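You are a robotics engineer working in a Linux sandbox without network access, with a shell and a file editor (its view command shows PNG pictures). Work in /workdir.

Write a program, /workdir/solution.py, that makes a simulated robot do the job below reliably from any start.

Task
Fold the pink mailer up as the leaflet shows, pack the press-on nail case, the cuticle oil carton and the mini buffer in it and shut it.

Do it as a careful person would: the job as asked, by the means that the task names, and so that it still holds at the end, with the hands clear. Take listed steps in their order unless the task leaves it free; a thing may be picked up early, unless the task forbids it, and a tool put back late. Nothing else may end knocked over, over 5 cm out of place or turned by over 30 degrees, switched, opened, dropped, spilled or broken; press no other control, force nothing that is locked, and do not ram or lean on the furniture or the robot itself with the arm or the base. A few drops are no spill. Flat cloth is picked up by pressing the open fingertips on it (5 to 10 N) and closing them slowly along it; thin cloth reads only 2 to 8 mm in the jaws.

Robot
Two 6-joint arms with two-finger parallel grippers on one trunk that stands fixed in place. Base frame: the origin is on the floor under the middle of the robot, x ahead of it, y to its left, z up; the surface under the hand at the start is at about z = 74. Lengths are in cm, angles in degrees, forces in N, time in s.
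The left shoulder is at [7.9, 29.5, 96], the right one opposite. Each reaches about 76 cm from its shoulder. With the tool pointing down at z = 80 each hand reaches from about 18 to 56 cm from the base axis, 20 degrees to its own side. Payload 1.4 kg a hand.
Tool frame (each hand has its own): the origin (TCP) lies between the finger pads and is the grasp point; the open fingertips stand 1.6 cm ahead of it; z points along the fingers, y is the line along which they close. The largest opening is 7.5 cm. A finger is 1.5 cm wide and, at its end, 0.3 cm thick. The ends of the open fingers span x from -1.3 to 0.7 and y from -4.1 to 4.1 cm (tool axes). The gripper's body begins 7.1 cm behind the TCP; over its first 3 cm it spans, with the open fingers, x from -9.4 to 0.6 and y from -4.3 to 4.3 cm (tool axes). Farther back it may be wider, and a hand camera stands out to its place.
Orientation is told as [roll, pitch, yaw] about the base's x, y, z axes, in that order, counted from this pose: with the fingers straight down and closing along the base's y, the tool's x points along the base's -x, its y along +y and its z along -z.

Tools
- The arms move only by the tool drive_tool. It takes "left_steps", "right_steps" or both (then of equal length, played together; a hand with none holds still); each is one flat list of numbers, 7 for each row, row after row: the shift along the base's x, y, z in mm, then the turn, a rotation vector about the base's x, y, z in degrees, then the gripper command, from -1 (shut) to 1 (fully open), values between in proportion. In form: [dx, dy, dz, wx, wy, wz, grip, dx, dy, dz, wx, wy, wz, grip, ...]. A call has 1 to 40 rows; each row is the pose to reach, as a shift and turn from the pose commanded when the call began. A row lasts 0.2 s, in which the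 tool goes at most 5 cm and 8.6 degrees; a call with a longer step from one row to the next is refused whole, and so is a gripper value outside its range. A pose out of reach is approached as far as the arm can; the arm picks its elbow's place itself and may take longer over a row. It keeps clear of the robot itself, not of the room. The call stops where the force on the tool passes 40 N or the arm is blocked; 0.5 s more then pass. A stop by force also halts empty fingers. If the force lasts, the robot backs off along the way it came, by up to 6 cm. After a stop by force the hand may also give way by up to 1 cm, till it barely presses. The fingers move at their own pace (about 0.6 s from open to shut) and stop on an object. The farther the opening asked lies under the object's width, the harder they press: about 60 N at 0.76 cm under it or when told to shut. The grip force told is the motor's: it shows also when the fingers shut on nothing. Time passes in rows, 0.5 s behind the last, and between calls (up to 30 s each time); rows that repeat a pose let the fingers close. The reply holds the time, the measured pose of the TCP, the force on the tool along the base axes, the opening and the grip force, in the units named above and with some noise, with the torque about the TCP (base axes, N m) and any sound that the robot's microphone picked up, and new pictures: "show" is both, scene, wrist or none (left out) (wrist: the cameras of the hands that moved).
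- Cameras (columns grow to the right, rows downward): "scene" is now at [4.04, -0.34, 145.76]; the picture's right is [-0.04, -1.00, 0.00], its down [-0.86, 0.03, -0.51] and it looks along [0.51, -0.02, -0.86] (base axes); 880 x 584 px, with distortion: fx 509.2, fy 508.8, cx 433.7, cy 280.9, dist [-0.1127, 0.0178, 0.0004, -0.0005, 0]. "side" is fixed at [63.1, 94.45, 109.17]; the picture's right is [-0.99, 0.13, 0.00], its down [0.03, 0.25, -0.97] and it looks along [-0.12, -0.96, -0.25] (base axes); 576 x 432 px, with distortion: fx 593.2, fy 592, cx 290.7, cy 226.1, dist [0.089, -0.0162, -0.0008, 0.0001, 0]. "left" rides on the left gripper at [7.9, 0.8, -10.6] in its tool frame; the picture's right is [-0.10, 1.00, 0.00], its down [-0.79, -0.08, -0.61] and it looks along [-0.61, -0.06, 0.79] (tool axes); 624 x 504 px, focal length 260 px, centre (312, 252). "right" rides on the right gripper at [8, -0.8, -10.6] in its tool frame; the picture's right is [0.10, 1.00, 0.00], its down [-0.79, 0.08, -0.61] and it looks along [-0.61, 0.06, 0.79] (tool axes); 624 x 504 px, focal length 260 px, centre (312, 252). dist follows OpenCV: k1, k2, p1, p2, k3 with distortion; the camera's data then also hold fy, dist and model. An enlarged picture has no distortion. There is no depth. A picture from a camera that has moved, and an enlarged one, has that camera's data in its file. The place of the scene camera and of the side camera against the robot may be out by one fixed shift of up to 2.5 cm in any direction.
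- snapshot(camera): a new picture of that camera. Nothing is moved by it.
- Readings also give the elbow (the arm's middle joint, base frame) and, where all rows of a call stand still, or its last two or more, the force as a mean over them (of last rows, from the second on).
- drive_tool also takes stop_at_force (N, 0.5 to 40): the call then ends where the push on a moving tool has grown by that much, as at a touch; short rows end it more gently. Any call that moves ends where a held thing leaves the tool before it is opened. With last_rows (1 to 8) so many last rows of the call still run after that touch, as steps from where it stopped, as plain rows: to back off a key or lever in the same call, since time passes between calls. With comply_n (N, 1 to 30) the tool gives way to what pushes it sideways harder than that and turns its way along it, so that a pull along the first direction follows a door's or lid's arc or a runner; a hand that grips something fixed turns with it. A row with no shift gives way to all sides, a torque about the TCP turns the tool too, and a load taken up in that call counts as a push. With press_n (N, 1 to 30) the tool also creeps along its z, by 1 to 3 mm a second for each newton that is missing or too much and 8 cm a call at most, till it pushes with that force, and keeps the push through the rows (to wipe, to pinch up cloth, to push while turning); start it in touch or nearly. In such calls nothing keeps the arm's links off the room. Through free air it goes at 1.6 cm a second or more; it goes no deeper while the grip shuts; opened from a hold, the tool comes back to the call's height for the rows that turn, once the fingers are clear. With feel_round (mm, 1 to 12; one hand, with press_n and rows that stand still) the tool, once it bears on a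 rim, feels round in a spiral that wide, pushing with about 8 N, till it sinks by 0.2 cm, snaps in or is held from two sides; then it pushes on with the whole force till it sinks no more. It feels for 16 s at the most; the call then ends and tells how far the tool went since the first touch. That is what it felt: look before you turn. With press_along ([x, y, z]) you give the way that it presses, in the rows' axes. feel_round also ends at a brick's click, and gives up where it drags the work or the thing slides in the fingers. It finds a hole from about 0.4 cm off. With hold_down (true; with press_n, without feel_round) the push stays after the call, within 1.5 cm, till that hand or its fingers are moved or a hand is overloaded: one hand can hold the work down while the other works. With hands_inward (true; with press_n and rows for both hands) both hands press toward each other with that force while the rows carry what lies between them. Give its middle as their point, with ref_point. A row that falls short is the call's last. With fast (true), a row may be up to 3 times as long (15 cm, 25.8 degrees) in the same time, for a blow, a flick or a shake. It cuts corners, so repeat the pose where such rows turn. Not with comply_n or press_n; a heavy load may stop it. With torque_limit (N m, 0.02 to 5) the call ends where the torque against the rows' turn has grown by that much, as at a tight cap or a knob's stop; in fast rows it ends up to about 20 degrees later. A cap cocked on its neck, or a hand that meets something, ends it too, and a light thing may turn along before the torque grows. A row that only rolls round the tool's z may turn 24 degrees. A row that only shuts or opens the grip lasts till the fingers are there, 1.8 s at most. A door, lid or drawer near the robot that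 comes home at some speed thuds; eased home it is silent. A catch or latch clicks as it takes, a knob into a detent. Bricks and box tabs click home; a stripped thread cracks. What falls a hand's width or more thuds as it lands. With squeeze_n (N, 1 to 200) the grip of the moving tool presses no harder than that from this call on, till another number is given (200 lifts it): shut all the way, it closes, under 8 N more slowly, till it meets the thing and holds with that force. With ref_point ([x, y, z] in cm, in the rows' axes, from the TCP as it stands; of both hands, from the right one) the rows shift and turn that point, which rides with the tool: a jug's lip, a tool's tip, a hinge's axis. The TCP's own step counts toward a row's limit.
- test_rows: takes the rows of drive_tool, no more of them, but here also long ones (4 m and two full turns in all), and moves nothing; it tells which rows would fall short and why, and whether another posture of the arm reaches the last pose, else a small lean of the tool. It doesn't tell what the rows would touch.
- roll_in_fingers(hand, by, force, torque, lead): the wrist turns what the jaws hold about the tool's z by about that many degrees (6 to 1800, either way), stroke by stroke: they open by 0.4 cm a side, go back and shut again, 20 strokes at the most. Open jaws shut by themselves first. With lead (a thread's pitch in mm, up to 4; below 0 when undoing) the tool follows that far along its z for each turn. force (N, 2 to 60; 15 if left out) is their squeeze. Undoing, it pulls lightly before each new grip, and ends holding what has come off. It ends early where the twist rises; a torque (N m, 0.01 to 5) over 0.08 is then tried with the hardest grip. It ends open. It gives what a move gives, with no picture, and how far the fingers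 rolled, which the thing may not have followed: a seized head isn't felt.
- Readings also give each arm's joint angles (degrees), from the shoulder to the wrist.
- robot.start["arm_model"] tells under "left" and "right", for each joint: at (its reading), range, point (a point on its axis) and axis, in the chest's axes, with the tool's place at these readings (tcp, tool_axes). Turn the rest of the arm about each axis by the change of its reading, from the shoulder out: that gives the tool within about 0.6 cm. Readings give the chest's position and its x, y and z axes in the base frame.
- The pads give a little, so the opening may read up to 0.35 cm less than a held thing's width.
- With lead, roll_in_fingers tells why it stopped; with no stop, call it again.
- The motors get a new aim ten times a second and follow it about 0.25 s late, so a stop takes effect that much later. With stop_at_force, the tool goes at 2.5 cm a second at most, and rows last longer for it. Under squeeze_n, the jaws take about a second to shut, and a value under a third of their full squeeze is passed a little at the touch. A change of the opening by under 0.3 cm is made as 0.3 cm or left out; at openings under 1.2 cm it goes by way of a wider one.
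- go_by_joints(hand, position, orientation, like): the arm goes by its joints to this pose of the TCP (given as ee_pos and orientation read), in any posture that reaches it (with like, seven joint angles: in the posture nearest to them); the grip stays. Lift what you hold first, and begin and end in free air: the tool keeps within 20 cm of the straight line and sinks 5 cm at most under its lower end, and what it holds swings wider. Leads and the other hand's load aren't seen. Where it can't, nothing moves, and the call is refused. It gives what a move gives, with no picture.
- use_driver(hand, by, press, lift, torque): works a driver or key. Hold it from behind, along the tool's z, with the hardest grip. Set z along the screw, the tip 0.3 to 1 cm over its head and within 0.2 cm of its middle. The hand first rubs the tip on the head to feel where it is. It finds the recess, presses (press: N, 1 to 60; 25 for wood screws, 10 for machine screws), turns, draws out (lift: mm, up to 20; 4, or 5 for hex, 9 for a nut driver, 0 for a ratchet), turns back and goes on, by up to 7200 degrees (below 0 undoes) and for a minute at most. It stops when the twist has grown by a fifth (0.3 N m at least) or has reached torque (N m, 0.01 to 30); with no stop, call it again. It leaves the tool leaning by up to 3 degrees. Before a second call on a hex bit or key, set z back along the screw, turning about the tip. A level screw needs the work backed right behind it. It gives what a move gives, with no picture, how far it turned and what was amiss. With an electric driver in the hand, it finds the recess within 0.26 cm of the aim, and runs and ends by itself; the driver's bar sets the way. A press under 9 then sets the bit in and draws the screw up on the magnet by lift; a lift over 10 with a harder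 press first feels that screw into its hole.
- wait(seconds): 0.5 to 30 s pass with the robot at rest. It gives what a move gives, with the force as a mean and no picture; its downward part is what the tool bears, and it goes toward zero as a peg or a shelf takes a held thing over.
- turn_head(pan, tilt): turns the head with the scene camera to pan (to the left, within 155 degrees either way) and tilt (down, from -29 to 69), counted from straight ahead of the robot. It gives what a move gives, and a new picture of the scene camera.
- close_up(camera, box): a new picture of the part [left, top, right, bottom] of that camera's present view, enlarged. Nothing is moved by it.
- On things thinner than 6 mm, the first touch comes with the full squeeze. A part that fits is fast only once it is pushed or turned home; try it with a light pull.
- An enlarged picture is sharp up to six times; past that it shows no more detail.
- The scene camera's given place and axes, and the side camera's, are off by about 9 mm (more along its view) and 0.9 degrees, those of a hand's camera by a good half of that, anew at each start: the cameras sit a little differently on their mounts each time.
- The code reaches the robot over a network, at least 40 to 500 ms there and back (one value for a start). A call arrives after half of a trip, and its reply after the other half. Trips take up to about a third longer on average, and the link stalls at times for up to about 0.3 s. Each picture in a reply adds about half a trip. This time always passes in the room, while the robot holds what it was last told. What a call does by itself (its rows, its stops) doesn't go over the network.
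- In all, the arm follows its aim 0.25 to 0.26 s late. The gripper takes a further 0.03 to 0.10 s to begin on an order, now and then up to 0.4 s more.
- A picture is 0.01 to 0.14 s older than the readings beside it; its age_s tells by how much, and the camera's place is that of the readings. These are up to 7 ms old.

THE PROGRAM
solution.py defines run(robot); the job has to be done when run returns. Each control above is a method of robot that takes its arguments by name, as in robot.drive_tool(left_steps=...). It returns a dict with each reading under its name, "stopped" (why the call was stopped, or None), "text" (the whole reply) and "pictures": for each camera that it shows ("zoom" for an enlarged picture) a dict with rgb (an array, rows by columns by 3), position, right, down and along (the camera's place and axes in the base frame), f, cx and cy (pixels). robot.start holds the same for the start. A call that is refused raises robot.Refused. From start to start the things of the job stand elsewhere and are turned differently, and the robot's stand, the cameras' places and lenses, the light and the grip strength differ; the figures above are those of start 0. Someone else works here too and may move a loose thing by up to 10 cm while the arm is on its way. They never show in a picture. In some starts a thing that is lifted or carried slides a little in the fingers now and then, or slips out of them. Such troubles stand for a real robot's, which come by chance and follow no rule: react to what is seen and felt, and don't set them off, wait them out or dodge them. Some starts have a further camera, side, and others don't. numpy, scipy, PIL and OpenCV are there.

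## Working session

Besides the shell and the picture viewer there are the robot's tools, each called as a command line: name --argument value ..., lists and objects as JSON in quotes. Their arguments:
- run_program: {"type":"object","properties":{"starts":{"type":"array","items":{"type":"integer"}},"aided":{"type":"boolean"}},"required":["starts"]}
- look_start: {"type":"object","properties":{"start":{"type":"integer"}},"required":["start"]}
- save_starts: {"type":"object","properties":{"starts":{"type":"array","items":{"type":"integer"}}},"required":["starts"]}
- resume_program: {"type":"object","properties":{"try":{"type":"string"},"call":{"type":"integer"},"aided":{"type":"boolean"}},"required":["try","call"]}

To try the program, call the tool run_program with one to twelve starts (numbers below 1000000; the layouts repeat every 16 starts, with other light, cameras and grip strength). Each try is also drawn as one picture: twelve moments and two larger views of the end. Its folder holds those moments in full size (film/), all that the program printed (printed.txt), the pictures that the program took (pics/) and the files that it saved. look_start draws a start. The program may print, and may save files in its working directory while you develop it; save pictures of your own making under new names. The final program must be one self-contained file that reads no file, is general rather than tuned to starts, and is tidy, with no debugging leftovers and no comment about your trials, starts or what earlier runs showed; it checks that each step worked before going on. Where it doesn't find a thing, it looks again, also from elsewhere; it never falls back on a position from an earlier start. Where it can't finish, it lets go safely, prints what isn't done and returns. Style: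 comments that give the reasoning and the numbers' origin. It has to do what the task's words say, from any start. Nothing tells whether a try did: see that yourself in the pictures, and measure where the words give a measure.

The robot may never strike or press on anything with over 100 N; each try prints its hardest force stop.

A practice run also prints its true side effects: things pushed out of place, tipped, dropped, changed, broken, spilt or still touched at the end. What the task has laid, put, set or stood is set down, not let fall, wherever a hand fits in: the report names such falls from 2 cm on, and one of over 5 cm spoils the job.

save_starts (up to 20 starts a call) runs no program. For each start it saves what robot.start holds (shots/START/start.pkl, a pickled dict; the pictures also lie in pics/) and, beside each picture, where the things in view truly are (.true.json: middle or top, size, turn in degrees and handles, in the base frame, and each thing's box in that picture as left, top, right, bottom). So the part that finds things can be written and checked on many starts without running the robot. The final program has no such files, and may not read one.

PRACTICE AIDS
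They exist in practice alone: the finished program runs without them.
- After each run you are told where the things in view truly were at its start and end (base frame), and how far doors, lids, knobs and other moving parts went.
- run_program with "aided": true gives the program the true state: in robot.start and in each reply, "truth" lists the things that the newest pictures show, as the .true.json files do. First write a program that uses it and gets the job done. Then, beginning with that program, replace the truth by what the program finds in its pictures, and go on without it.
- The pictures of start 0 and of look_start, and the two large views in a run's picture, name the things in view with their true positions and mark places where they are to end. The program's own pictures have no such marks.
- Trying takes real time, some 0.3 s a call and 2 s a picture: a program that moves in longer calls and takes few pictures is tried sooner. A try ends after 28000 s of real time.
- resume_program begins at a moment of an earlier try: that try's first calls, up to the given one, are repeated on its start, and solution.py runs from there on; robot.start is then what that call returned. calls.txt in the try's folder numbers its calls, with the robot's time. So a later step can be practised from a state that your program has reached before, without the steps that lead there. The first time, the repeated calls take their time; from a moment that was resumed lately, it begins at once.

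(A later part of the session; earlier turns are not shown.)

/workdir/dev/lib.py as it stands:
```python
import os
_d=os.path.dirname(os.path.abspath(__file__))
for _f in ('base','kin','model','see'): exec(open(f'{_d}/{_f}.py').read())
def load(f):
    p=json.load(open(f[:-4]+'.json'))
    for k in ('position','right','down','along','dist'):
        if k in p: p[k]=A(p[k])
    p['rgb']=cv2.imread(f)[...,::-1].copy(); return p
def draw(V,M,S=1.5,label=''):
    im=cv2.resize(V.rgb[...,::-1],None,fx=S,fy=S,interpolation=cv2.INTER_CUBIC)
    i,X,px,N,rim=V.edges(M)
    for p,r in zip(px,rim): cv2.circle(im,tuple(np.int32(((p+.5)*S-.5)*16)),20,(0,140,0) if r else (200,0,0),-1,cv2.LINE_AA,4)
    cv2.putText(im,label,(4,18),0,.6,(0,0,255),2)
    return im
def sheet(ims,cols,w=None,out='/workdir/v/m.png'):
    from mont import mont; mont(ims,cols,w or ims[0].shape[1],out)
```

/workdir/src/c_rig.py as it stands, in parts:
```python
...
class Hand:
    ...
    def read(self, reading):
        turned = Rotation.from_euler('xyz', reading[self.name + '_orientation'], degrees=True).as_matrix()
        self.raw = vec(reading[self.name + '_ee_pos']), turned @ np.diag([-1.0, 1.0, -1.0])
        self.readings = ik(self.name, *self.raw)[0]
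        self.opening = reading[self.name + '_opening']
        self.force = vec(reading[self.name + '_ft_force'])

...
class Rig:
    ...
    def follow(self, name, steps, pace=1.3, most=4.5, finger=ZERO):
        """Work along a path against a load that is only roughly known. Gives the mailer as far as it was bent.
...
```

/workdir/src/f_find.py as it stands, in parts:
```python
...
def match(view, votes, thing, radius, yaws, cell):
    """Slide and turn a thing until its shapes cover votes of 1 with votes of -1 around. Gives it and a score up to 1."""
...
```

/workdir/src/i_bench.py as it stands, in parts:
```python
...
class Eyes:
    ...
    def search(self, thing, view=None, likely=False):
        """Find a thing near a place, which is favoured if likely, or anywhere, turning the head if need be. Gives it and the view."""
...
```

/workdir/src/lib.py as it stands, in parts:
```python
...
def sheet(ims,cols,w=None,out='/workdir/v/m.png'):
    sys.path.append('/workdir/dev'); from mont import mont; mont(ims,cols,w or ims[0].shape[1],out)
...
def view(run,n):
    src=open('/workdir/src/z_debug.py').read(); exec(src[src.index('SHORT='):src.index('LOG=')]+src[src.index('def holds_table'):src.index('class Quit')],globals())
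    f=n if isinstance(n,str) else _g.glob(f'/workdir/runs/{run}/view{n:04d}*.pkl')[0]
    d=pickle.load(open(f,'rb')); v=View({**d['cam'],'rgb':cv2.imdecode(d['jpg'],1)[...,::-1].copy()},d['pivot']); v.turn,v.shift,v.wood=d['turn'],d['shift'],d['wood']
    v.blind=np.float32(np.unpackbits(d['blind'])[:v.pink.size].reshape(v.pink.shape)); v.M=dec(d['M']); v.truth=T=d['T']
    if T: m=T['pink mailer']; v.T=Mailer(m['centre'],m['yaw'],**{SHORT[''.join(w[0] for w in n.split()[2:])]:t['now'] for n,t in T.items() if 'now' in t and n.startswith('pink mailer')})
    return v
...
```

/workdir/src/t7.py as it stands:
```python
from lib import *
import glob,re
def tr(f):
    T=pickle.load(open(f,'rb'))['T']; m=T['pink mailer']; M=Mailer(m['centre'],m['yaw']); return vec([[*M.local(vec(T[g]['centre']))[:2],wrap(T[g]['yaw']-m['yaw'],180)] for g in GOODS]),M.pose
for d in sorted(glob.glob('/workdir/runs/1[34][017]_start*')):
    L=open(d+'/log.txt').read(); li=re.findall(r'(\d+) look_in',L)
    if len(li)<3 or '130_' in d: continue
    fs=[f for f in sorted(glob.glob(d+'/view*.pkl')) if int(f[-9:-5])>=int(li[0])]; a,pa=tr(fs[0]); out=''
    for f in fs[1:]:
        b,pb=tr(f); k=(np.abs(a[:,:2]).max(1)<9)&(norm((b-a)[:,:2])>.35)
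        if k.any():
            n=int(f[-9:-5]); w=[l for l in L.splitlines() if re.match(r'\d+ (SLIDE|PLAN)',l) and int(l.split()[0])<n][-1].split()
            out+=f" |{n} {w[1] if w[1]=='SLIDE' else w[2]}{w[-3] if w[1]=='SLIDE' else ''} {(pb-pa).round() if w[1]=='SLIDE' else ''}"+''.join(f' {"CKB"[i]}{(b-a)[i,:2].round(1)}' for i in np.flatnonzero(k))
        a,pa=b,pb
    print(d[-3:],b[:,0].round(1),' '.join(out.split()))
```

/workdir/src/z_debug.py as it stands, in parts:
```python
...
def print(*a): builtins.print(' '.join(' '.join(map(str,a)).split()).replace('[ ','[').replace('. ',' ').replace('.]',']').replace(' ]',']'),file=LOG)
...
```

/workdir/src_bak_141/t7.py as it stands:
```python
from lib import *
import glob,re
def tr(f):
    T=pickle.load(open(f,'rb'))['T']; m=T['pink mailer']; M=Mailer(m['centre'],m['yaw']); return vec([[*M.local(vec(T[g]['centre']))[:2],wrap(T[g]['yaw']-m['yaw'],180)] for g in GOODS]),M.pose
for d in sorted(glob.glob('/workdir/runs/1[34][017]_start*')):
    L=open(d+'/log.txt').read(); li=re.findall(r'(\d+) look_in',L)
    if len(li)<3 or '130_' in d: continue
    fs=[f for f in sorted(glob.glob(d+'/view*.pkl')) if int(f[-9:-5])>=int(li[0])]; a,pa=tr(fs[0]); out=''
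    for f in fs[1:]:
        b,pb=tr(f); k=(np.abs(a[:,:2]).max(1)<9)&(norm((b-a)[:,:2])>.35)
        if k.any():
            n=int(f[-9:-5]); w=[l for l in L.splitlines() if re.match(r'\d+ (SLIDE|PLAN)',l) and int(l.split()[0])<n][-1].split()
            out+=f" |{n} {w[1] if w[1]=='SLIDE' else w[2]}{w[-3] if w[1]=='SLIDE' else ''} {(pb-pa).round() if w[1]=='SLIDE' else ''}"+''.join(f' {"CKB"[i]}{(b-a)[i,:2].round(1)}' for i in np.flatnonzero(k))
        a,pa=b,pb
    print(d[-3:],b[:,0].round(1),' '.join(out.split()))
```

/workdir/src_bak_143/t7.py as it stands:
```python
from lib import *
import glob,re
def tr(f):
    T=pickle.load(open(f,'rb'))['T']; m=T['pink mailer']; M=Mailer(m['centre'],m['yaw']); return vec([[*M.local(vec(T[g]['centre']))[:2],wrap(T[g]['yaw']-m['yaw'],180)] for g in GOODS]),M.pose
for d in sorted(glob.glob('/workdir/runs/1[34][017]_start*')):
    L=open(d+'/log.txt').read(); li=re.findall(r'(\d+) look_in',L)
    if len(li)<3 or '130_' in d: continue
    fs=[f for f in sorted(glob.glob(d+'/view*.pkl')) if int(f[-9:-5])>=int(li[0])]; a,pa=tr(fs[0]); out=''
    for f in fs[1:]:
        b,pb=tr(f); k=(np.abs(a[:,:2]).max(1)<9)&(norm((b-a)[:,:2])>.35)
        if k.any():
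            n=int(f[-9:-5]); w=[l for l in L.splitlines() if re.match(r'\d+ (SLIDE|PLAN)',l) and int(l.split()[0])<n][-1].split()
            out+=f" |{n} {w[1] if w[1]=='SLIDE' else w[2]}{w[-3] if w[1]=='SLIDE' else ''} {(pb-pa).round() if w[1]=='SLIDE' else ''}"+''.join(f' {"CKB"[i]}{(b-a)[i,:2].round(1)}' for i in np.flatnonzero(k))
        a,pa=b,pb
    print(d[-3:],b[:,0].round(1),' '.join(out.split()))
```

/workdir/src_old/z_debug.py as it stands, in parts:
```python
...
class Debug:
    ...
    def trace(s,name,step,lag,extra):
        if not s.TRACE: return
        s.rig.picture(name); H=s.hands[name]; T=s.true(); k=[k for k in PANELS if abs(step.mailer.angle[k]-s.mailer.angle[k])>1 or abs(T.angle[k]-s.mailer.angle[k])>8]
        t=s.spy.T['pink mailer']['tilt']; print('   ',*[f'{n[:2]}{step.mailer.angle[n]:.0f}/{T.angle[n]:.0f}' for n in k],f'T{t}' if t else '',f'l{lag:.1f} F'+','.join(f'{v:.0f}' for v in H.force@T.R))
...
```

```bash
cd /workdir/src; ./lg 143_start116 0 30; echo ...; ./lg 143_start116 500 785
```

```text
== 0 find the mailer 0s
3 stock {x=38.7 y=-20.9 yaw=-82}
== 3 bend the wings 8s
3 PLAN flip_up 2.5 r| l
Trying to bend the wings: the left hand does not see the mailer where it was.
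14 stock wingR~0/0 wingL~-8/0 
== 14 bend the wings 64s
14 PLAN flip_up 2.5 r| l
16 look l 0.0 wingL~-8/0 
Trying to bend the wings: the left hand does not see the mailer where it was.
25 stock wingR~0/0 wingL~-8/0 
== 25 bend the wings 119s
25 SLIDE [35.9 -20.2 -82.2] [31 -18 -80] [-5 9] 0
27 look r 2.9 wingL~-8/0 
...
515 stock front~84/84 back~73/69 outerL~53/78 innerL~56/70 {back=69 bearR=91 fearL=88 bearL=87 outerL=78 topL=47 innerL=70}
== 515 roll the side walls in 2455s
515 PLAN roll_over 1.0 l| r
517 look r 0.2 bearR~94/91 outerL~53/78 {innerL=65}
521 grip bearR 0.21
525 measure l 0.6 fearL~94/88 bearL~101/86 {back=85 bearR=97 outerL=52 topL=45}
526-529 follow outerL 90/90 [-7.3 -9.2 1.1] {bearR=100 fearL=95 bearL=90 outerL=90 topL=49 innerL=71 x=40.4 TILT 1}
532 measure l 0.6 wingR~79/86 bearL~103/90 outerL~88/89 topL~61/49 innerL~60/71 {y=-20.1 TILT 1}
532-535 follow topL 99/60 innerL 50/92 [0.7 0.7 3.8] {back=82 fearL=90 outerL=88 topL=60 innerL=92 yaw=-108}
558 stock front~83/84 back~73/69 bearL~103/88 outerL~52/81 innerL~57/73 {back=69 bearR=91 bearL=88 outerL=81 topL=47 innerL=73}
== 558 roll the side walls in 2600s
558 PLAN roll_over 1.0 l| r
560 look r 0.2 bearR~94/91 bearL~103/85 outerL~52/81 {bearL=85 innerL=67}
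564 grip bearR 0.21
568 measure l 0.5 fearL~96/89 bearL~103/85 innerL~55/67 {back=85 bearR=97 outerL=52 topL=44}
569-572 follow outerL 90/90 [-7.8 -9 -0.4] {back=88 bearR=100 fearL=95 bearL=90 outerL=90 topL=48 innerL=72 TILT 3}
575 measure l 0.6 fearR~85/91 bearL~102/90 outerL~88/89 innerL~58/72 {back=84 TILT 3}
575-579 follow topL 99/60 innerL 52/94 [1.3 1.3 4] {back=82 fearL=90 topL=60 innerL=94}
602 stock front~83/84 back~74/69 bearL~102/88 outerL~52/81 innerL~57/73 {back=69 bearR=91 bearL=88 outerL=81 topL=47 innerL=73}
== 602 roll the side walls in 2747s
602 PLAN roll_over 1.0 l| r
604 look r 0.1 bearR~91/91 bearL~102/85 outerL~52/81 {bearL=85 innerL=68}
608 grip bearR 0.21
612 measure l 0.3 fearL~94/90 bearL~107/85 topL~57/44 {back=85 bearR=94 outerL=52 topL=44}
613-616 follow outerL 90/90 [-6.9 -8.2 0.5] {bearR=97 bearL=90 outerL=90 innerL=70 x=39.6 y=-20.9 TILT 1}
619 measure l 0.2 bearL~104/90 outerL~91/88 innerL~57/71 {bearR=99 yaw=-104 TILT 1}
619-623 follow topL 99/61 innerL 52/96 [0.5 1 4] {back=82 topL=61 innerL=96}
646 stock front~84/84 back~73/69 fearL~96/89 bearL~104/88 outerL~52/80 innerL~57/73 {back=69 bearR=91 bearL=88 outerL=80 topL=46 innerL=73}
== 646 roll the side walls in 2888s
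646 PLAN roll_over 1.0 l| r
648 look r 0.1 bearR~91/91 fearL~96/89 bearL~104/85 outerL~52/80 {bearL=85 innerL=68}
652 grip bearR 0.21
656 measure l 0.4 fearL~95/89 bearL~109/85 innerL~54/68 {back=86 bearR=95 outerL=52 topL=44}
657-660 follow outerL 90/90 [-8.2 -7.2 0.5] {bearR=98 bearL=90 outerL=90 innerL=71 y=-21.8}
663 measure l 0.2 wingR~92/86 fearL~97/90 bearL~115/90 outerL~87/88 innerL~58/72 {back=83 bearR=100 topL=46 yaw=-100}
663-667 follow topL 99/60 innerL 50/95 [-1.7 -0.1 3.8] {topL=60 innerL=95}
690 stock front~90/84 back~90/83 fearR~98/91 outerL~90/90 {bearR=91 topL=69 innerL=110 y=-20.8 yaw=-105}
== 690 roll the side walls in 3027s
690 PLAN press_top 2.5 r [-9.2 0] z[0 0 -1] x[1 -0 0]
692 look r 1.1 front~90/84 back~90/83 fearR~98/91 
702 stock front~90/84 back~90/83 outerL~90/90 {topL=75 innerL=104}
== 702 roll the side walls in 3051s
702 PLAN take_wall 1.4 l [-11.9 -2] z[0 0.3 -1] x[0 -1 -0.3]
704 look l 0.8 front~90/84 back~90/83 
708 grip outerL 0.84
723 PLAN press_top 2.5 r [-8.9 0] z[0 0 -1] x[1 -0 0]
726 look r 1.2 front~90/84 back~90/83 {topL=72 innerL=107 y=-20.1}
>> 732 heard: click, click
735 stock front~90/88 back~90/87 outerL~90/90 {front=88 back=87 topL=80 innerL=99}
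== 735 roll the side walls in 3125s
735 PLAN roll_over 1.0 r| l
737 look l 0.1 outerL~90/90 
740 grip outerL 0.86
744 measure r 0.8 fearR~91/91 bearR~95/90 
750-761 follow outerR 87/90 topR 57/45 innerR 13/11 [-0.4 1.7 5.6] {outerR=90 topR=45 innerR=11}
763 measure r 1.3 bearR~97/90 outerR~85/90 innerR~37/11 
763-769 follow outerR 90/90 topR 99/99 innerR 50/55 [-1.2 1.2 4.5] {topR=99 innerR=55}
>> 773 heard: click, click
784 stock front~90/89 back~90/89 outerR~90/90 {topR=80 innerR=99 y=-18.7}
== 784 pack the press-on nail case 3266s
```

```bash
cd /workdir/src; W=210 ./lg 143_start113 759 935; echo; W=210 ./lg 143_start120 584 784
```

```text
759 stock front~90/91 back~90/89 fearR~102/90 bearR~96/90 outerR~91/90 topR~58/80 innerR~58/99 {fearR=90 topR=80 innerR=99}
== 759 pack the press-on nail case 3226s
761 stock 
765 goods tray[-25.6 12.9 0]24 case[-27.9 18.1 0.4]24 true[-28.2 18.4 0.4]24 t0 carton[-25.1 11.6 0.4]24 true[-25.3 11.8 0.4]24 t0 buffer[-22.9 6.5 0.4]24 true[-23.1 6.7 0.4]24 t0
765 PLAN pick_and_put 1.5 l [9.8 16 -2.3 1.8 0] z[0.5 0.2 -0.8] x[-0.9 0.1 -0.5]
767 look_at True 0.8
769 look_at False 0.0
Trying to pack the press-on nail case: the press-on nail case is not where it was.
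778 stock 
== 778 pack the press-on nail case 3251s
780 stock 
784 goods tray[-25.6 12.9 0]24 case[-28 18.1 0.4]24 true[-28.2 18.4 0.4]24 t0 carton[-25.1 11.6 0.4]24 true[-25.3 11.8 0.4]24 t0 buffer[-22.9 6.5 0.4]24 true[-23.1 6.7 0.4]24 t0
784 PLAN pick_and_put 1.5 l [9.8 16 -2.3 1.8 0] z[0.5 0.2 -0.8] x[-0.9 0.1 -0.5]
786 look_at True 0.8
788 look_at False 0.0
Trying to pack the press-on nail case: the press-on nail case is not where it was.
797 stock 
== 797 pack the press-on nail case 3275s
799 stock 
803 goods tray[-25.6 12.9 0]24 case[-27.9 18.1 0.4]24 true[-28.2 18.4 0.4]24 t0 carton[-25.1 11.6 0.4]24 true[-25.3 11.8 0.4]24 t0 buffer[-22.9 6.5 0.4]24 true[-23.1 6.7 0.4]24 t0
803 SLIDE [39.9 -12.2 -99.6] [37 -9 -90] [-6.5 -8.6] front
805 look l 0.4 front~90/91 
807 grip front 0.21
813 stock {back=89 x=37.7 y=-9.3 yaw=-91}
813 PLAN pick_and_put 1.5 l [9.8 16 -2.3 1.8 0] z[0.5 0.2 -0.8] x[-0.9 0.1 -0.5]
815 look_at True 0.7
817 look_at True 0.7
826 look l 0.1 {lid=-56}
827 in_hand [-2.3 0.2 0]
833 PLAN look_in 2.5 r [0 0] z[0 0 -1] x[1 0 0]
836 look_in case[0.5 1.7 0.3]-1 true[0.4 1.7 0.3]-1 t0 True
== 836 pack the cuticle oil carton 3345s
839 stock 
842 goods tray[-20.6 19 0]15 carton[-20.3 17.6 0.4]14 true[-20.4 17.8 0.4]14 t0 buffer[-18.9 12.3 0.4]15 true[-19 12.5 0.4]15 t0
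842 SLIDE [37.7 -9.4 -90.8] [34 -9 -90] [-4 -8.6] front
844 look l 0.3 front~90/90 
848 grip front 0.21
854 stock {x=34.6}
854 PLAN pick_and_put 1.8 l [-15.8 16 2 -2.9 180] z[0.3 -0.3 -0.9] x[-1 -0.1 -0.2]
856 look_at True 0.8
858 look_at True 0.3
Trying to pack the cuticle oil carton: the jaws missed the cuticle oil carton.
875 stock 
== 875 pack the cuticle oil carton 3418s
877 stock 
880 goods tray[-19.6 22.4 0]13 carton[-19.5 22.7 0.4]10 true[-19.8 22.9 0.4]11 t0 buffer[-17.1 19.3 0.4]21 true[-17.4 19.5 0.4]21 t0
880 PLAN pick_and_put 1.8 l [-15.8 16 2 -2.9 180] z[0.3 -0.3 -0.9] x[-1 -0.1 -0.2]
882 look_at True 0.9
884 look_at True 0.0
894 in_hand [-0.1 -0.2 0]
902 PLAN look_in 2.5 r [0 0] z[0 0 -1] x[1 0 0]
905 look_in carton[2.5 -2.5 0.3]-1 true[2.4 -2.6 0.3]0 t0 True
== 905 pack the mini buffer 3476s
908 stock 
910 goods tray[-19.6 22.4 0]13 buffer[-17.1 19.3 0.4]21 true[-17.4 19.4 0.4]22 t0
910 PLAN pick_and_put 1.9 l [0 -16 -5.8 0.8 270] z[-0.2 0.5 -0.8] x[-0.1 -0.9 -0.5]
912 look_at True 0.5
914 look_at True 0.5
924 in_hand [-0.3 0.5 0]
930 PLAN look_in 2.5 r [0 0] z[0 0 -1] x[1 -0 0]
933 look_in buffer[-6.5 1.1 0.3]86 true[-6.5 0.9 0.3]87 t0 True
== 933 set the wings square 3534s
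933 PLAN refold 1.0 l| r

584 stock front~90/90 back~90/89 outerR~90/90 {back=89 topR=80 innerR=99}
== 584 pack the press-on nail case 2484s
586 stock 
593 goods tray[-10.7 23 0]57 carton[-11.7 23.2 0.4]57 true[-11.7 23.3 0.4]57 t0 buffer[-16.4 26.3 0.4]58 true[-16.4 26.4 0.4]57 t0
593 SLIDE [36.8 -6.2 -89.2] [37 -12 -110] [-4 -8.6] front
595 look l 0.5 front~90/90 
598 grip front 0.22
604 stock {y=-11.6 yaw=-108}
606 stock 
610 goods tray[-22.8 16 0]76 case[-16.9 14.2 0.4]76 true[-16.9 14.4 0.4]76 t0 carton[-23.9 15.9 0.4]76 true[-23.8 16.1 0.4]76 t0 buffer[-29.3 17.3 0.4]77 true[-29.3 17.5 0.4]76 t0
610 PLAN pick_and_put 1.5 l [0 -16 -2.3 1.8 180] z[0.5 0.2 -0.8] x[-0.9 0.1 -0.5]
612 look_at True 0.3
614 look_at True 0.3
624 in_hand [-0.4 -0.1 0]
630 PLAN look_in 2.5 r [0 0] z[0 0 -1] x[1 -0 0]
633 look_in case[-2.5 1.4 0.3]-2 true[-2.6 1.3 0.3]-1 t0 True
== 633 pack the cuticle oil carton 2573s
636 stock 
639 goods tray[-22.7 16.4 0]76 carton[-23.7 16.4 0.4]76 true[-23.8 16.3 0.4]76 t0 buffer[-29.2 17.7 0.4]77 true[-29.3 17.7 0.4]76 t0
639 PLAN pick_and_put 2.0 l [0 16 -2 -2.9 180] z[0.5 -0.2 -0.8] x[-0.9 -0.1 -0.5]
641 look_at True 0.4
643 look_at True 0.1
653 in_hand [-0.1 0.4 0]
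661 PLAN look_in 2.5 r [0 0] z[0 0 -1] x[1 -0 0]
664 look_in carton[-2 -2.9 0.3]0 true[-2 -3.1 0.2]1 t0 True
== 664 pack the mini buffer 2635s
667 stock 
669 goods tray[-22.7 16.2 0]76 buffer[-29.1 17.6 0.4]77 true[-29.2 17.5 0.4]76 t0
669 PLAN pick_and_put 1.3 l [0 16 5.8 0.8 270] z[0.2 0.5 -0.8] x[0.1 -0.9 -0.5]
671 look_at True 0.2
673 look_at True 0.3
683 in_hand [-0.2 0.1 0]
689 PLAN look_in 2.5 r [0 0] z[0 0 -1] x[1 0 0]
692 look_in buffer[5.4 1 0.3]-89 true[5.4 0.9 0.3]-88 t0 True
== 692 bend the tuck flap 2695s
692 SLIDE [37.2 -11.7 -108.1] [37 -6 -160] [4 -8.6] front
694 look r 0.7 front~90/90 
698 grip front 0.2
705 stock {x=36.1 y=-6.0 yaw=-160}
705 PLAN carry 0.3 r| l
712 look r 0.2 lid~-70/-69 tuck~0/0 
716 grip tuck 0.22
726 measure r 0.7 lid~-56/-55 tuck~80/79 {lid=-55 tuck=79}
== 726 shut the lid 2821s
728 SLIDE [36.2 -6.2 -160.4] [37 3 -140] [-4 -8.6] front
730 look l 1.0 front~90/90 
734 grip front 0.2
741 stock {x=37.0 y=2.5 yaw=-140}
741 PLAN tuck_in 1.3 r| l
743 look l 0.5 {lid=-60}
748 look r 0.2 lid~-60/-60 tuck~80/78 
751-755 follow tuck 136/139 [-4.6 6.4 0.8] {back=91 tuck=139}
757 measure r 0.3 lid~-59/-61 tuck~144/139 
757-765 follow lid 39/40 tuck 140/143 [6.3 3.9 2.7] {lid=40 tuck=143}
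769 measure r 0.2 lid~40/40 tuck~148/143 
769-773 follow lid 72/75 tuck 126/127 [3.9 4.5 4.7] {lid=75 tuck=127 wingR=89}
784 stock lid~92/91 tuck~85/88 wingR~76/89 {lid=91 tuck=88 x=36.3}
The mailer is folded, packed and shut.
```

```bash
cd /workdir/src; sed -i "s#'/workdir/runs/1\[34\]\[017\]_start\*'#'/workdir/runs/143_start*'#" t7.py; python3 t7.py; ./lg 143_start116 439 515; ./tt2 143_start116 470 512; echo; ./tt2 143_start116 663 688
```

```text
112 [-1.  -1.3  5.8] |672 look_in C[0.1 0.5] K[0.8 0.6] |716 look_in B[-0.2 -0.6]
113 [ 0.4  2.5 -6.6] |905 look_in C[0. 0.6] K[-0.3 0.8] |933 look_in B[-1.1 -0.8]
116 [-3.4 -2.7  5.2] |843 look_in C[-0.1 1. ] K[-0.4 0.3] |883 look_in B[-0.4 -1.1]
117 [-2.7 -2.   5.1] |558 look_in C[-0.1 0.6] K[-0.6 -0.2] |585 look_in B[-0.9 -0.5]
118 [-1.9 -1.9  5.9] |550 look_in C[0.3 1.1] |578 look_in B[-0.2 -0.9]
119 [-2.5 -2.   5.6] |584 look_in C[0.3 1. ] K[-0.8 -0.1] |613 look_in B[-0.5 -0.7]
120 [-3.  -2.2  5.2] |664 look_in C[0.1 0.3] K[-1. -0.3] |692 look_in B[-0.4 0.5] |740 SLIDE[-4 [ 1. 8. 20.] C[-0.6 0.1] K[-0.1 -1.3] B[-0.3 0.4]
122 [-2.4 -2.6  5.3] |602 look_in C[0.2 0.3] K[-1.1 0.2] |630 look_in K[-0.5 -0.2] B[-0.3 -0.9] |706 tuck_in B[0.1 0.4]
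124 [-2.2 -2.5  5.7] |655 look_in C[0.1 1.1] K[-1. 0.3] |683 look_in K[-0.4 -0.1] B[-0.3 -1.2]
125 [-2.4 -1.7  5.5] |503 look_in C[0.2 0.9] |531 look_in K[-0.5 -0.2] B[-0. -0.9]
126 [-2.9 -2.1  6.1] |503 look_in C[-0.1 1.3] K[0.4 0.2] |530 look_in B[0.5 0.7]
127 [-2.7 -2.3  5.2] |650 look_in C[0.1 0.4] |678 look_in B[-0.8 1.1]
439 measure l 1.0 back~51/51 bearL~91/91 {back=51 bearL=91}
== 439 roll the side walls in 2215s
442 SLIDE [36.8 -24.2 -108.8] [43 -18 -120] [6.5 -8.6] front
444 look r 0.3 front~88/86 
448 grip front 0.21
454 stock back~60/54 {back=54 x=42.8 y=-18.5 yaw=-121}
454 PLAN roll_over 1.0 l| r
456 look r 0.2 bearR~94/91 
460 grip bearR 0.21
464 measure l 1.1 fearL~94/95 bearL~91/91 {back=84 bearR=96}
472-485 follow outerL 87/92 topL 57/33 innerL 13/6 [0.1 7.3 4.6] {back=73 bearR=106 fearL=108 bearL=97 outerL=92 topL=33 innerL=6 x=41.3 y=-19.3 yaw=-
488 measure l 0.6 fearL~92/106 bearL~89/101 outerL~90/92 innerL~22/6 {back=82 bearL=101}
488-492 follow outerL 89/92 topL 75/80 innerL 13/14 [-7.9 -3.8 12.2] {topL=80 innerL=14}
515 stock front~84/84 back~73/69 outerL~53/78 innerL~56/70 {back=69 bearR=91 fearL=88 bearL=87 outerL=78 topL=47 innerL=70}
== 515 roll the side walls in 2455s
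515 PLAN roll_over 1.0 l| r
470 l [-22.2 1.4 2] [0.2 -0.1 0.5] [1 0 -0] p[0 -0 1] F[-1 4 0] o0.0
471 r [9.1 2.3 2.5] [-0.3 0.3 0.1] [0 0 0] p[0 0 -10] F[4 -5 15] o0.21
472 r [9.1 3.7 3.1] [-0.2 -0.5 0.2] [-2 1 0] p[0 0 -10] F[2 -4 9] o0.21
473 l [-22 0.8 2] [0.9 0.1 0.8] [1 -0 -1] p[1 0 1] F[-5 7 -3] o0.0
474 l [-21.4 1.1 3.8] [0.8 -0.2 -0.2] [0 0 -1] p[2 -0 3] F[-7 9 -2] o0.0
475 l [-19.8 1.2 5.8] [0.1 -0.3 -0.7] [-0 1 -0] p[4 -0 3] F[-7 10 -1] o0.0
476 l [-16 -0.2 6.3] [-1.7 0.5 0.5] [2 3 2] p[5 -0 1] F[-4 11 -1] o0.0
477 l [-14.5 -1.1 7.6] [-0.6 0.4 0.8] [2 1 0] p[3 1 -1] F[-3 12 -1] o0.0
478 l [-13.2 -1.3 8.2] [0.2 0.3 0.8] [2 0 -0] p[1 -0 0] F[-3 -0 -3] o0.0
479 l [-11.1 -1.4 9] [-0.2 0.2 0.3] [1 1 0] p[2 -0 1] F[-3 -10 -1] o0.0
480 l [-9.8 -1.7 9.7] [0 0.3 -0.4] [1 1 -0] p[1 -1 1] F[-4 -13 -2] o1.49
481 l [-9.9 -1.6 9] [-0.2 -0 -0.4] [-0 0 -0] p[1 0 -2] F[1 7 3] o5.48
482 l [-10.5 -1.5 8.7] [0.3 -0.2 -0.5] [-0 -0 -0] p[1 0 -2] F[2 7 4] o7.48
483 l [-10.4 -1.5 8.6] [0.2 -0.2 -0.4] [-0 -0 -0] p[2 1 -3] F[1 6 3] o7.46
484 l [-10.4 -1.5 8.5] [0.2 -0.2 -0.3] [-0 -0 -0] p[2 1 -4] F[0 7 5] o7.46
486 r [9.2 3.1 2.6] [-0.3 -0.4 0.2] [-1 1 -0] p[0 0 -10] F[-4 3 6] o0.21
489 l [-11.4 0.1 7] [1.9 -1.8 -0.7] [-3 -1 -3] p[-0 0 -4] F[1 10 6] o7.46
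490 l [-10.9 -0.1 6.7] [1.6 -1.6 -1] [-3 -1 -3] p[1 -1 -5] F[-4 4 10] o7.12
491 l [-10.5 -0.1 6.5] [1.4 -1.6 -1.2] [-3 -0 -3] p[2 -1 -7] F[-8 -4 12] o6.66
493 l [-8.4 0.1 5.4] [-0.2 -1.8 -3.5] [-4 2 -2] p[0 0 -8] F[-1 -1 19] o2.67
494 l [-9.8 -1.5 1.1] [0.4 1.7 4.2] [4 -2 -0] p[0 0 -4] F[6 6 -7] o0.84
495 l [-9.4 -2.1 0.2] [-0.3 0.6 0.9] [1 0 0] p[0 0 -10] F[-0 -2 11] o0.9
496 l [-9.4 -2.2 0.1] [-0.4 0.7 1] [1 0 0] p[0 0 -12] F[2 3 14] o0.92
497 l [-9.4 -2.3 -0] [-0.4 0.7 1.1] [2 0 0] p[0 0 -13] F[0 1 14] o0.92
498 l [-9.4 -2.3 -0] [-0.4 0.8 1.2] [2 0 0] p[0 0 -14] F[1 1 15] o0.92
499 l [-9.2 -2 0.3] [-0.1 -0.3 -0.4] [-1 0 0] p[0 0 -4] F[-1 -3 9] o0.92
500 l [-9.6 -2 0.5] [0.1 -0.3 -0.5] [-1 -0 -0] F[-2 -2 5] o1.81
501 l [-10.1 -1.7 1] [0.3 0.1 0.6] [1 -0 -0] F[-1 -3 -3] o1.83
502 l [-9.8 -1.6 1.1] [0 0.1 0.5] [1 -0 0] F[2 2 -0] o0.84
503 l [-9.7 -2 0.4] [-0.1 0.3 0.8] [1 0 0] p[0 0 -10] F[-1 -5 10] o0.9
504 l [-9.6 -2.1 0.1] [-0.2 0.5 1] [1 0 1] p[0 0 -12] F[1 -2 11] o0.92
505 l [-9.6 -2.2 0.1] [-0.2 0.5 1] [2 0 1] p[0 0 -13] F[0 -2 13] o0.92
506 l [-9.6 -2.2 0] [-0.2 0.6 1.1] [2 0 1] p[0 0 -14] F[0 -1 12] o0.92
507 l [-9.6 -1.9 0.4] [0 -0.3 -0.4] [-0 -0 0] p[0 0 -4] F[-4 -9 6] o0.92
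508 l [-10.2 -1.9 0.6] [0.5 -0.4 -0.5] [-0 -1 -0] F[-4 -7 4] o2.81
509 l [-9.5 -5.6 6.9] [0 -0.4 0.3] [-0 1 -1] F[4 7 0] o2.83
510 r [8.5 2.1 2.5] [-0.2 0.1 0.1] [-0 0 0] F[-1 1 3] o3.0
511 r [7.1 -0.5 7.7] [0.1 -0.4 -0] [-1 -1 -0] F[2 1 -3] o3.0
512 r [23.8 7.2 37.5] [0.2 0.1 -0.1] [-0 -0 -0] F[-1 2 -0] o7.48

664 l [-7.8 -1.4 4.1] [-0.8 -0.4 -0.4] [-0 3 -0] F[-8 -6 1] o5.29
665 l [-8.7 -1.5 2.7] [0 -0.3 -0] [0 0 -1] p[-1 -0 -0] F[1 1 3] o3.44
666 l [-8.6 -1.6 2.6] [-0 -0.1 -0.1] [0 0 -1] p[-1 -1 0] F[-2 -0 4] o3.36
668 l [-9.2 -2.3 0.6] [0.5 0.5 1.3] [2 -1 -1] p[0 0 -8] F[-0 0 9] o2.65
669 l [-9.5 -2.2 0.7] [-0.6 -0.1 -0.1] [-0 1 -0] p[0 0 -4] F[5 4 11] o0.84
670 l [-9.5 -2.4 0.4] [-0 0.3 0.2] [1 -1 0] p[0 0 -10] F[-6 -5 12] o0.9
671 l [-9.5 -2.5 0.3] [-0.1 0.3 0.3] [1 -1 0] p[0 0 -12] F[-1 -3 15] o0.92
672 l [-9.5 -2.5 0.3] [-0 0.4 0.4] [1 -1 0] p[0 0 -13] F[-1 -1 16] o0.92
673 l [-9.5 -2.6 0.2] [-0 0.4 0.4] [1 -1 0] p[0 0 -14] F[-2 -2 16] o0.92
674 l [-9.4 -2.3 0.6] [-0.1 -0.3 -0.4] [-0 -0 -0] p[0 0 -4] F[-9 -6 8] o0.92
675 l [-9.7 -2.3 0.8] [0.2 -0.3 -0.6] [-0 -1 -0] F[-4 -2 6] o1.81
676 l [-10 -2 1] [0.4 -0.2 0.1] [0 -1 -1] F[7 6 2] o1.83
677 l [-9.6 -1.9 1.1] [0.1 -0.3 0.1] [-0 -0 -0] F[7 6 0] o0.84
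678 l [-9.7 -2.2 0.5] [0.1 0.3 0.6] [1 -0 0] p[0 0 -10] F[-6 -6 12] o0.9
679 l [-9.7 -2.2 0.4] [0 0.4 0.7] [1 -1 0] p[0 0 -12] F[-2 -3 14] o0.92
680 l [-9.6 -2.3 0.3] [0 0.4 0.7] [1 -0 0] p[0 0 -13] F[1 -2 15] o0.92
681 l [-9.7 -2.3 0.3] [0.1 0.5 0.8] [2 -1 0] p[0 0 -14] F[-4 -5 15] o0.92
682 l [-9.6 -2.1 0.6] [-0.1 -0.2 -0.3] [-0 0 -0] p[0 0 -4] F[-8 -7 7] o0.94
683 l [-10.3 -2.1 0.8] [0.6 -0.3 -0.6] [0 -1 -0] F[-2 -2 7] o2.81
684 l [-9.7 -5.7 6.7] [0.2 -0.2 0.7] [0 -0 -0] F[8 7 -1] o2.83
685 r [9.3 2.3 2.2] [-0.2 0.2 0.2] [0 0 0] F[-0 -1 2] o3.0
686 r [8.6 -0.1 7.8] [-0.1 -0.6 -0.3] [-2 -0 0] F[0 5 -0] o3.0
687 r [22 3.7 37.6] [0.1 0.1 -0.2] [-0 -0 -0] F[-1 0 -3] o7.46
688 l [-66.9 -12.3 37.9] [-0 -0 -0.5] [-1 -0 0] F[-2 4 5] o7.5
```

```bash
cd /workdir/src; cat > t.py <<'E'
import glob,re
rows=[]
for d in sorted(glob.glob('/workdir/runs/14[013]_start*')):
    A={}; L=open(d+'/log.txt').read().splitlines(); tr=open(d+'/trace.txt').read().splitlines()
    for i,l in enumerate(L):
        for b in re.findall(r'\{(.*?)\}',l):
            A.update({k:float(v) for k,v in re.findall(r'(\w+)=(\S+)',b)})
        m=re.match(r'\d+-(\d+) follow.*topL',l)
        if m and 'measure' in L[i-1] and 'follow' in L[i-2]:
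            n=int(m[1]); c=re.match(r'>> (\d+) heard',L[i+1])
            t=[x for x in tr if int(x.split()[0])==n+4]; v=re.search(r'tip\[\S+ (\S+) (\S+)\]',t[0]).groups() if t else ''
            rows.append((int(c[1])-n if c else 99,d[-3:],*[f'{k}={A.get(k,0):.0f}' for k in ('back','front','bearL','fearL','topL','innerL')],v))
for r in sorted(rows): print(*r)
E
python3 t.py
```

```text
2 104 back=86 front=86 bearL=90 fearL=90 topL=98 innerL=56 ('-1.5', '0.9')
4 102 back=85 front=85 bearL=91 fearL=92 topL=97 innerL=58 ('-1.8', '1.6')
4 103 back=88 front=86 bearL=90 fearL=90 topL=99 innerL=53 ('-1.7', '2.2')
4 109 back=87 front=86 bearL=92 fearL=90 topL=99 innerL=52 ('-1.1', '1.7')
4 119 back=86 front=86 bearL=90 fearL=89 topL=98 innerL=56 ('-1.3', '1.6')
4 122 back=87 front=87 bearL=90 fearL=92 topL=99 innerL=57 ('-1.8', '1.5')
4 125 back=88 front=85 bearL=91 fearL=91 topL=99 innerL=55 ('-1.9', '1.7')
4 127 back=85 front=88 bearL=90 fearL=90 topL=95 innerL=65 ('-1.7', '0.9')
4 t80 back=86 front=86 bearL=90 fearL=90 topL=92 innerL=63 ('-2', '0.5')
4 t90 back=87 front=86 bearL=90 fearL=90 topL=98 innerL=54 ('-1.7', '2')
4 t95 back=87 front=85 bearL=90 fearL=91 topL=95 innerL=60 ('-1.5', '1')
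5 126 back=84 front=87 bearL=90 fearL=91 topL=91 innerL=63 ('-1.4', '0.9')
6 120 back=86 front=85 bearL=90 fearL=91 topL=97 innerL=59 ('-1.7', '1.4')
6 124 back=86 front=85 bearL=90 fearL=90 topL=98 innerL=59 ('-2.2', '1.5')
7 118 back=84 front=85 bearL=90 fearL=90 topL=90 innerL=65 ('-1.6', '0.8')
7 t96 back=85 front=86 bearL=89 fearL=92 topL=92 innerL=63 ('-1.7', '1.2')
12 111 back=87 front=87 bearL=92 fearL=90 topL=99 innerL=59 ('-1.7', '1.6')
12 t84 back=82 front=87 bearL=89 fearL=90 topL=87 innerL=68 ('-2', '0.8')
12 t94 back=86 front=87 bearL=90 fearL=90 topL=97 innerL=53 ('-1.7', '1.5')
14 108 back=86 front=86 bearL=90 fearL=91 topL=96 innerL=58 ('-2.5', '0.4')
99 105 back=82 front=86 bearL=89 fearL=92 topL=79 innerL=80 ('-1.5', '0.7')
99 106 back=87 front=85 bearL=90 fearL=90 topL=99 innerL=54 ('-2', '2')
99 107 back=86 front=86 bearL=90 fearL=90 topL=98 innerL=61 ('-2', '0.3')
99 112 back=82 front=86 bearL=89 fearL=90 topL=80 innerL=74 ('-2.6', '0.4')
99 112 back=84 front=86 bearL=89 fearL=90 topL=62 innerL=94 ('-2.5', '0.5')
99 113 back=84 front=85 bearL=89 fearL=89 topL=90 innerL=70 ('-1.7', '0.3')
99 116 back=82 front=84 bearL=101 fearL=108 topL=80 innerL=14 ('-2.2', '0.1')
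99 116 back=82 front=84 bearL=90 fearL=90 topL=60 innerL=92 ('-2.7', '0.1')
99 116 back=82 front=84 bearL=90 fearL=90 topL=60 innerL=94 ('-2.5', '-0.1')
99 116 back=82 front=84 bearL=90 fearL=90 topL=61 innerL=96 ('-2.7', '0.2')
99 116 back=83 front=84 bearL=90 fearL=90 topL=60 innerL=95 ('-2.5', '0.3')
99 117 back=89 front=88 bearL=89 fearL=90 topL=98 innerL=59 ('-1.9', '0.9')
99 122 back=89 front=90 bearL=90 fearL=90 topL=91 innerL=89 
99 t81 back=87 front=87 bearL=93 fearL=94 topL=98 innerL=54 ('-1.7', '1.5')
99 t83 back=85 front=85 bearL=90 fearL=90 topL=95 innerL=60 ('-2.1', '0.6')
99 t85 back=89 front=87 bearL=92 fearL=92 topL=99 innerL=55 ('-1.7', '1.2')
99 t92 back=86 front=87 bearL=90 fearL=90 topL=90 innerL=64 ('-2', '1.1')
99 t93 back=86 front=87 bearL=89 fearL=91 topL=98 innerL=58 ('-2.6', '0.3')
99 t98 back=86 front=85 bearL=90 fearL=90 topL=99 innerL=56 ('-1.5', '0.8')
99 t99 back=84 front=84 bearL=90 fearL=90 topL=89 innerL=66 ('-1.6', '0.4')
```

```bash
cd /workdir/src; cat > t.py <<'E'
from lib import *
ims=[]
for run,n in (('143_start113',767),('143_start113',769),('143_start113',827),('143_start113',858),('143_start116',6),('143_start116',16)):
    try: v=view(run,n)
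    except Exception as e: print(n,e); continue
    im=v.rgb[...,::-1].copy(); im[v.blind>0]=im[v.blind>0]*.8; ims.append(im)
sheet(ims,3,520)
E
python3 t.py; sed -n 60,175p f_find.py; ./tt2 143_start113 855 872; head -12 ../runs/143_start116/log.txt | cut -c1-200
```

```text
6 list index out of range
def wood_colour(view):
    """Pinkness, yellowness and green channel of the table, the most yellow large thing before the robot. Other colours count from it."""
    pink, yellow, green, seen = (Map(vec(52, 0, TABLE), 33, 1).of(view, image) for image in (view.pink, view.yellow, view.rgb[..., 1], 1))
    order = np.argsort((2 * pink - yellow)[seen > .99])
    return [np.median(image[seen > .99][order[len(order) // 20:len(order) // 3]]) for image in (pink, yellow, green)]


TRAY, CASE, CARTON, BUFFER = 'order tray', 'press-on nail case', 'cuticle oil carton', 'mini buffer'
GOODS = (CASE, CARTON, BUFFER)
SIZES = {TRAY: vec(16, 21, 1.2), CASE: vec(8.5, 5.2, 1.6), CARTON: vec(11, 1.8, 1.7), BUFFER: vec(7.5, 2.4, 1.6)}
TRAY_FLOOR = 0.4
# When the table's green is this bright, tray and card are cut off at white, and the table's colour in white light stands in for its own.
BLEACHING, USUAL_WOOD = 232, (-0.09, 0.32)
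# The case is as white as the tray, so it is found by the red and yellow nails on its label: middle and half width of each.
NAILS = [(a, b, width) for a, width in ((-3.25, .54), (0, .47), (3.25, .35)) for b in (1.42, -0.64)]


def votes_for(name, pink, yellow):
    """Above 0 where the colour, counted from the table's, is a thing's. Each limit lies half way to the nearest other colour."""
    if name == TRAY:
        return np.minimum(np.maximum(2 * pink - yellow - .2, -pink - .1), 2 * (.17 - pink)) / .1
    if name == CARTON:
        return np.minimum(-pink - .11, .45 - yellow) / .06
    if name == BUFFER:
        return np.minimum(pink - .2, -yellow - .29) / .07
    return np.minimum(pink - .14, .6 - pink) / .04


def bleached_votes(name, pink, yellow):
    """Where too much light has cut a channel off, only a tinge of each colour is left. It counts from white, which card may be too."""
    tinges = {TRAY: np.minimum(.12 - yellow, .04 - pink), CARTON: -pink - .07, BUFFER: np.minimum(pink - .03, .04 - yellow)}
    return tinges.get(name, pink + .035) / .03


class Thing:
    """The tray or one of the goods; centre is the middle of its underside."""

    def __init__(self, name, centre, yaw):
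        self.name, self.size, self.centre, self.yaw, self.R = name, SIZES[name], centre, yaw, rot(UP, yaw)

    def moved(self, centre, yaw):
        return Thing(self.name, np.r_[centre, self.centre[len(centre):]], yaw)

    def at(self, shares):
        return self.centre + (vec(shares) * self.size) @ self.R.T

    def corners(self):
        return self.at(list(product((-.5, .5), (-.5, .5), (0, 1))))

    def shapes(self):
        if self.name != CASE:
            return [self.corners()]
        k = np.arange(0, 360, 30)
        return [self.at(np.stack([a + width * cos(k), b + 0.88 * sin(k), self.size[2] + 0 * k], 1) / self.size) for a, b, width in NAILS]

    def underside(self):
        return self.at(list(product(np.linspace(-.5, .5, 7), np.linspace(-.5, .5, 7 if self.name == TRAY else 2), (0,))))

    def gap(self, X):
        return box_gap((X - self.centre) @ self.R, self.size * (-.5, -.5, -9), self.size * (.5, .5, 1))


def find(view, wood, thing, radius, turn=180):
    """Search for the mailer or a thing near where it is believed to be: first roughly, then closely."""
    if thing.name == CASE:
        votes = view.red / 2
    elif wood[2] < BLEACHING:
        votes = votes_for(thing.name, view.pink - wood[0], view.yellow - wood[1])
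    else:
        votes = np.where(view.rgb.max(-1) < 250, votes_for(thing.name, view.pink - USUAL_WOOD[0], view.yellow - USUAL_WOOD[1]),
                         bleached_votes(thing.name, view.pink, view.yellow))
    cell = 0.25 if thing.name in GOODS else 0.8
    thing, _ = match(view, votes, thing, radius, thing.yaw + np.arange(-turn, turn, 6), cell)
    return match(view, votes, thing, 1 + radius / 5, thing.yaw + np.arange(-6, 7), 0.4 * cell)


class Table:
    """The table's edge and its free part. One picture tells no height, so all behind that part counts as 30 cm tall."""

    def __init__(self, view, wood, mailer, tray):
        self.map = Map(vec(55, -5, TABLE), 65, 0.5)
        pink, yellow, light = (self.map.of(view, cv2.GaussianBlur(image, (0, 0), 1.2)) for image in (view.pink, view.yellow, view.light))
        seen, grey = self.map.of(view, 1) > .99, 2 * (pink - wood[0]) - (yellow - wood[1])
        # Glare and shade change the wood's colour gradually; the floor and all that stands on the table begin with a step.
        step = sum(k * cv2.morphologyEx(image, cv2.MORPH_GRADIENT, disc(1)) for k, image in ((1.5, yellow), (1, light)))
        even = seen & (step < 0.075 + 1.5 * np.median(step[seen & (grey < .06)]))
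        n, patches = cv2.connectedComponents(cv2.erode(np.uint8(even), disc(2)))
        wooden = cv2.dilate(np.uint8(np.isin(patches, [k for k in range(1, n) if np.percentile(grey[patches == k], 25) < 0.15])), disc(3))
        work = cv2.dilate(self.map.shadow(view, mailer.shapes() + tray.shapes()), disc(1))
        # An edge of the table is a line that has nearly all the wood on one side and runs along it for 18 cm.
        border, cells = self.outline(wooden | work)[:, 0, ::-1], np.moveaxis(np.indices(seen.shape), 0, -1)
        in_sight = cv2.erode(np.uint8(seen & (work == 0)), disc(4))[tuple(border.T)]
        self.inside = np.full(seen.shape, 30.0)
        for normal in arm_plane(np.arange(0, 360, 0.5))[0][:, :2]:
            offset = np.percentile(border @ normal, 98)
            if in_sight[abs(offset - border @ normal) < 1.5].sum() * self.map.cell > 18:
                self.inside = np.minimum(self.inside, (offset + 1 - cells @ normal) * self.map.cell)
        glare = seen & (grey < np.where(light > np.percentile(light[wooden > 0], 15), 0.32, 0.1)) & (self.inside > 0)
        free = cv2.fillPoly(0 * work, [self.outline(wooden | work | glare)], 1)
        behind = cv2.morphologyEx((np.maximum.accumulate(free) - free) * seen, cv2.MORPH_OPEN, disc(8))
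        self.free = self.map.cell * np.subtract(*(cv2.distanceTransform(m, cv2.DIST_L2, 5).clip(0, 999) for m in (1 - behind, behind)))

    @staticmethod
    def outline(mask):
        mask = cv2.morphologyEx(cv2.morphologyEx(mask, cv2.MORPH_CLOSE, disc(3)), cv2.MORPH_OPEN, disc(3))
        return max(cv2.findContours(mask, cv2.RETR_EXTERNAL, cv2.CHAIN_APPROX_NONE)[0], key=cv2.contourArea)

    def gap(self, X):
        """Beyond the edge a finger would find nothing to stand on, so that is out of bounds too."""
        height = X[..., 2] - TABLE
        return np.minimum(np.maximum(self.map.read(self.free, X), height - 30), np.maximum(self.map.read(self.inside, X), 3 * height - 2))


855 l [-19.2 20.9 8.4] [-0.1 0.1 -0] [-0 0 0] F[-4 -9 0] o4.6
857 l [-19.3 21 4.1] [-0.1 0 -0.2] [-0 0 0] F[1 1 3] o4.6
859 l [-19.2 21.1 3.9] [-0.1 -0.1 -0.1] [-1 0 0] F[3 3 2] o4.6
860 l [-19.2 21.1 3.5] [-0.2 -0.3 -0.4] [-1 0 0] F[0 -1 3] o4.6
861 l [-19.2 20.8 2.3] [-0.4 -0.1 -1.3] [-0 1 0] p[0 0 -3] F[-0 -2 12] o4.6
862 l [-19.2 20.9 1.7] [-0.4 -0.2 -0.5] [-1 1 0] F[-0 -3 -0] o4.6
863 l [-19.1 21.3 1.7] [-0.5 -0.5 -1.1] [-1 1 0] F[1 -1 4] o4.6
864 l [-19.1 21.3 1.5] [-0.5 -0.6 -1.4] [-2 1 1] F[2 -1 7] o4.6
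865 l [-19.1 21.4 1.5] [-0.5 -0.6 -1.7] [-2 1 0] F[-1 -1 8] o4.6
866 l [-19 21.7 1.1] [-0.5 -0.9 -1.4] [-2 1 1] F[1 -2 6] o0.0
867 l [-19 21.7 1.1] [-0.5 -0.9 -1.4] [-2 1 1] F[0 -2 5] o0.0
868 l [-19 21.9 1.3] [-0.1 -0.2 -0.2] [-1 0 0] F[3 6 -0] o0.0
869 l [-18.9 22 1.3] [-0.1 -0.1 0] [-0 0 0] F[4 8 -0] o0.0
870 l [-18.8 22.2 1.5] [-0.1 -0.3 -0.1] [-1 -0 0] F[0 0 0] o3.0
871 l [-20.3 19.4 7.3] [-0.2 0.1 0.4] [0 -0 0] F[4 8 -2] o3.0
872 l [-20.3 19.1 13.7] [0 0.3 0.8] [1 -0 0] F[-1 -2 -4] o3.0
== 0 find the mailer (0s, t=0)
3 stock d[-2.8 0.8]-0 {x=38.7 y=-20.9 yaw=-82}
== 3 bend the wings (8s, t=8)
3 PLAN flip_up 2.5 r [14 19] z[-0.1 0.2 -1] x[-0 -1 -0.2] | l [-5 10] z[0.4 -0 -0.9] x[-0.5 0.9 -0.2]
5 look l by0.0 [-0 0 0][0 0 -0] d[-2.8 0.8]-0
Trying to bend the wings: the left hand does not see the mailer where it was.
14 stock wingR~0/0 wingL~-8/0 d[-2.8 0.8]-0
== 14 bend the wings (64s, t=41)
14 PLAN flip_up 2.5 r [14 19] z[-0.1 0.2 -1] x[-0 -1 -0.2] | l [-5 10] z[0.4 -0 -0.9] x[-0.5 0.9 -0.2]
16 look l by0.0 [-0 0 0][0 0 0] wingL~-8/0 d[-2.8 0.8]-0
Trying to bend the wings: the left hand does not see the mailer where it was.
25 stock wingR~0/0 wingL~-8/0 d[-2.8 0.7]-0
```

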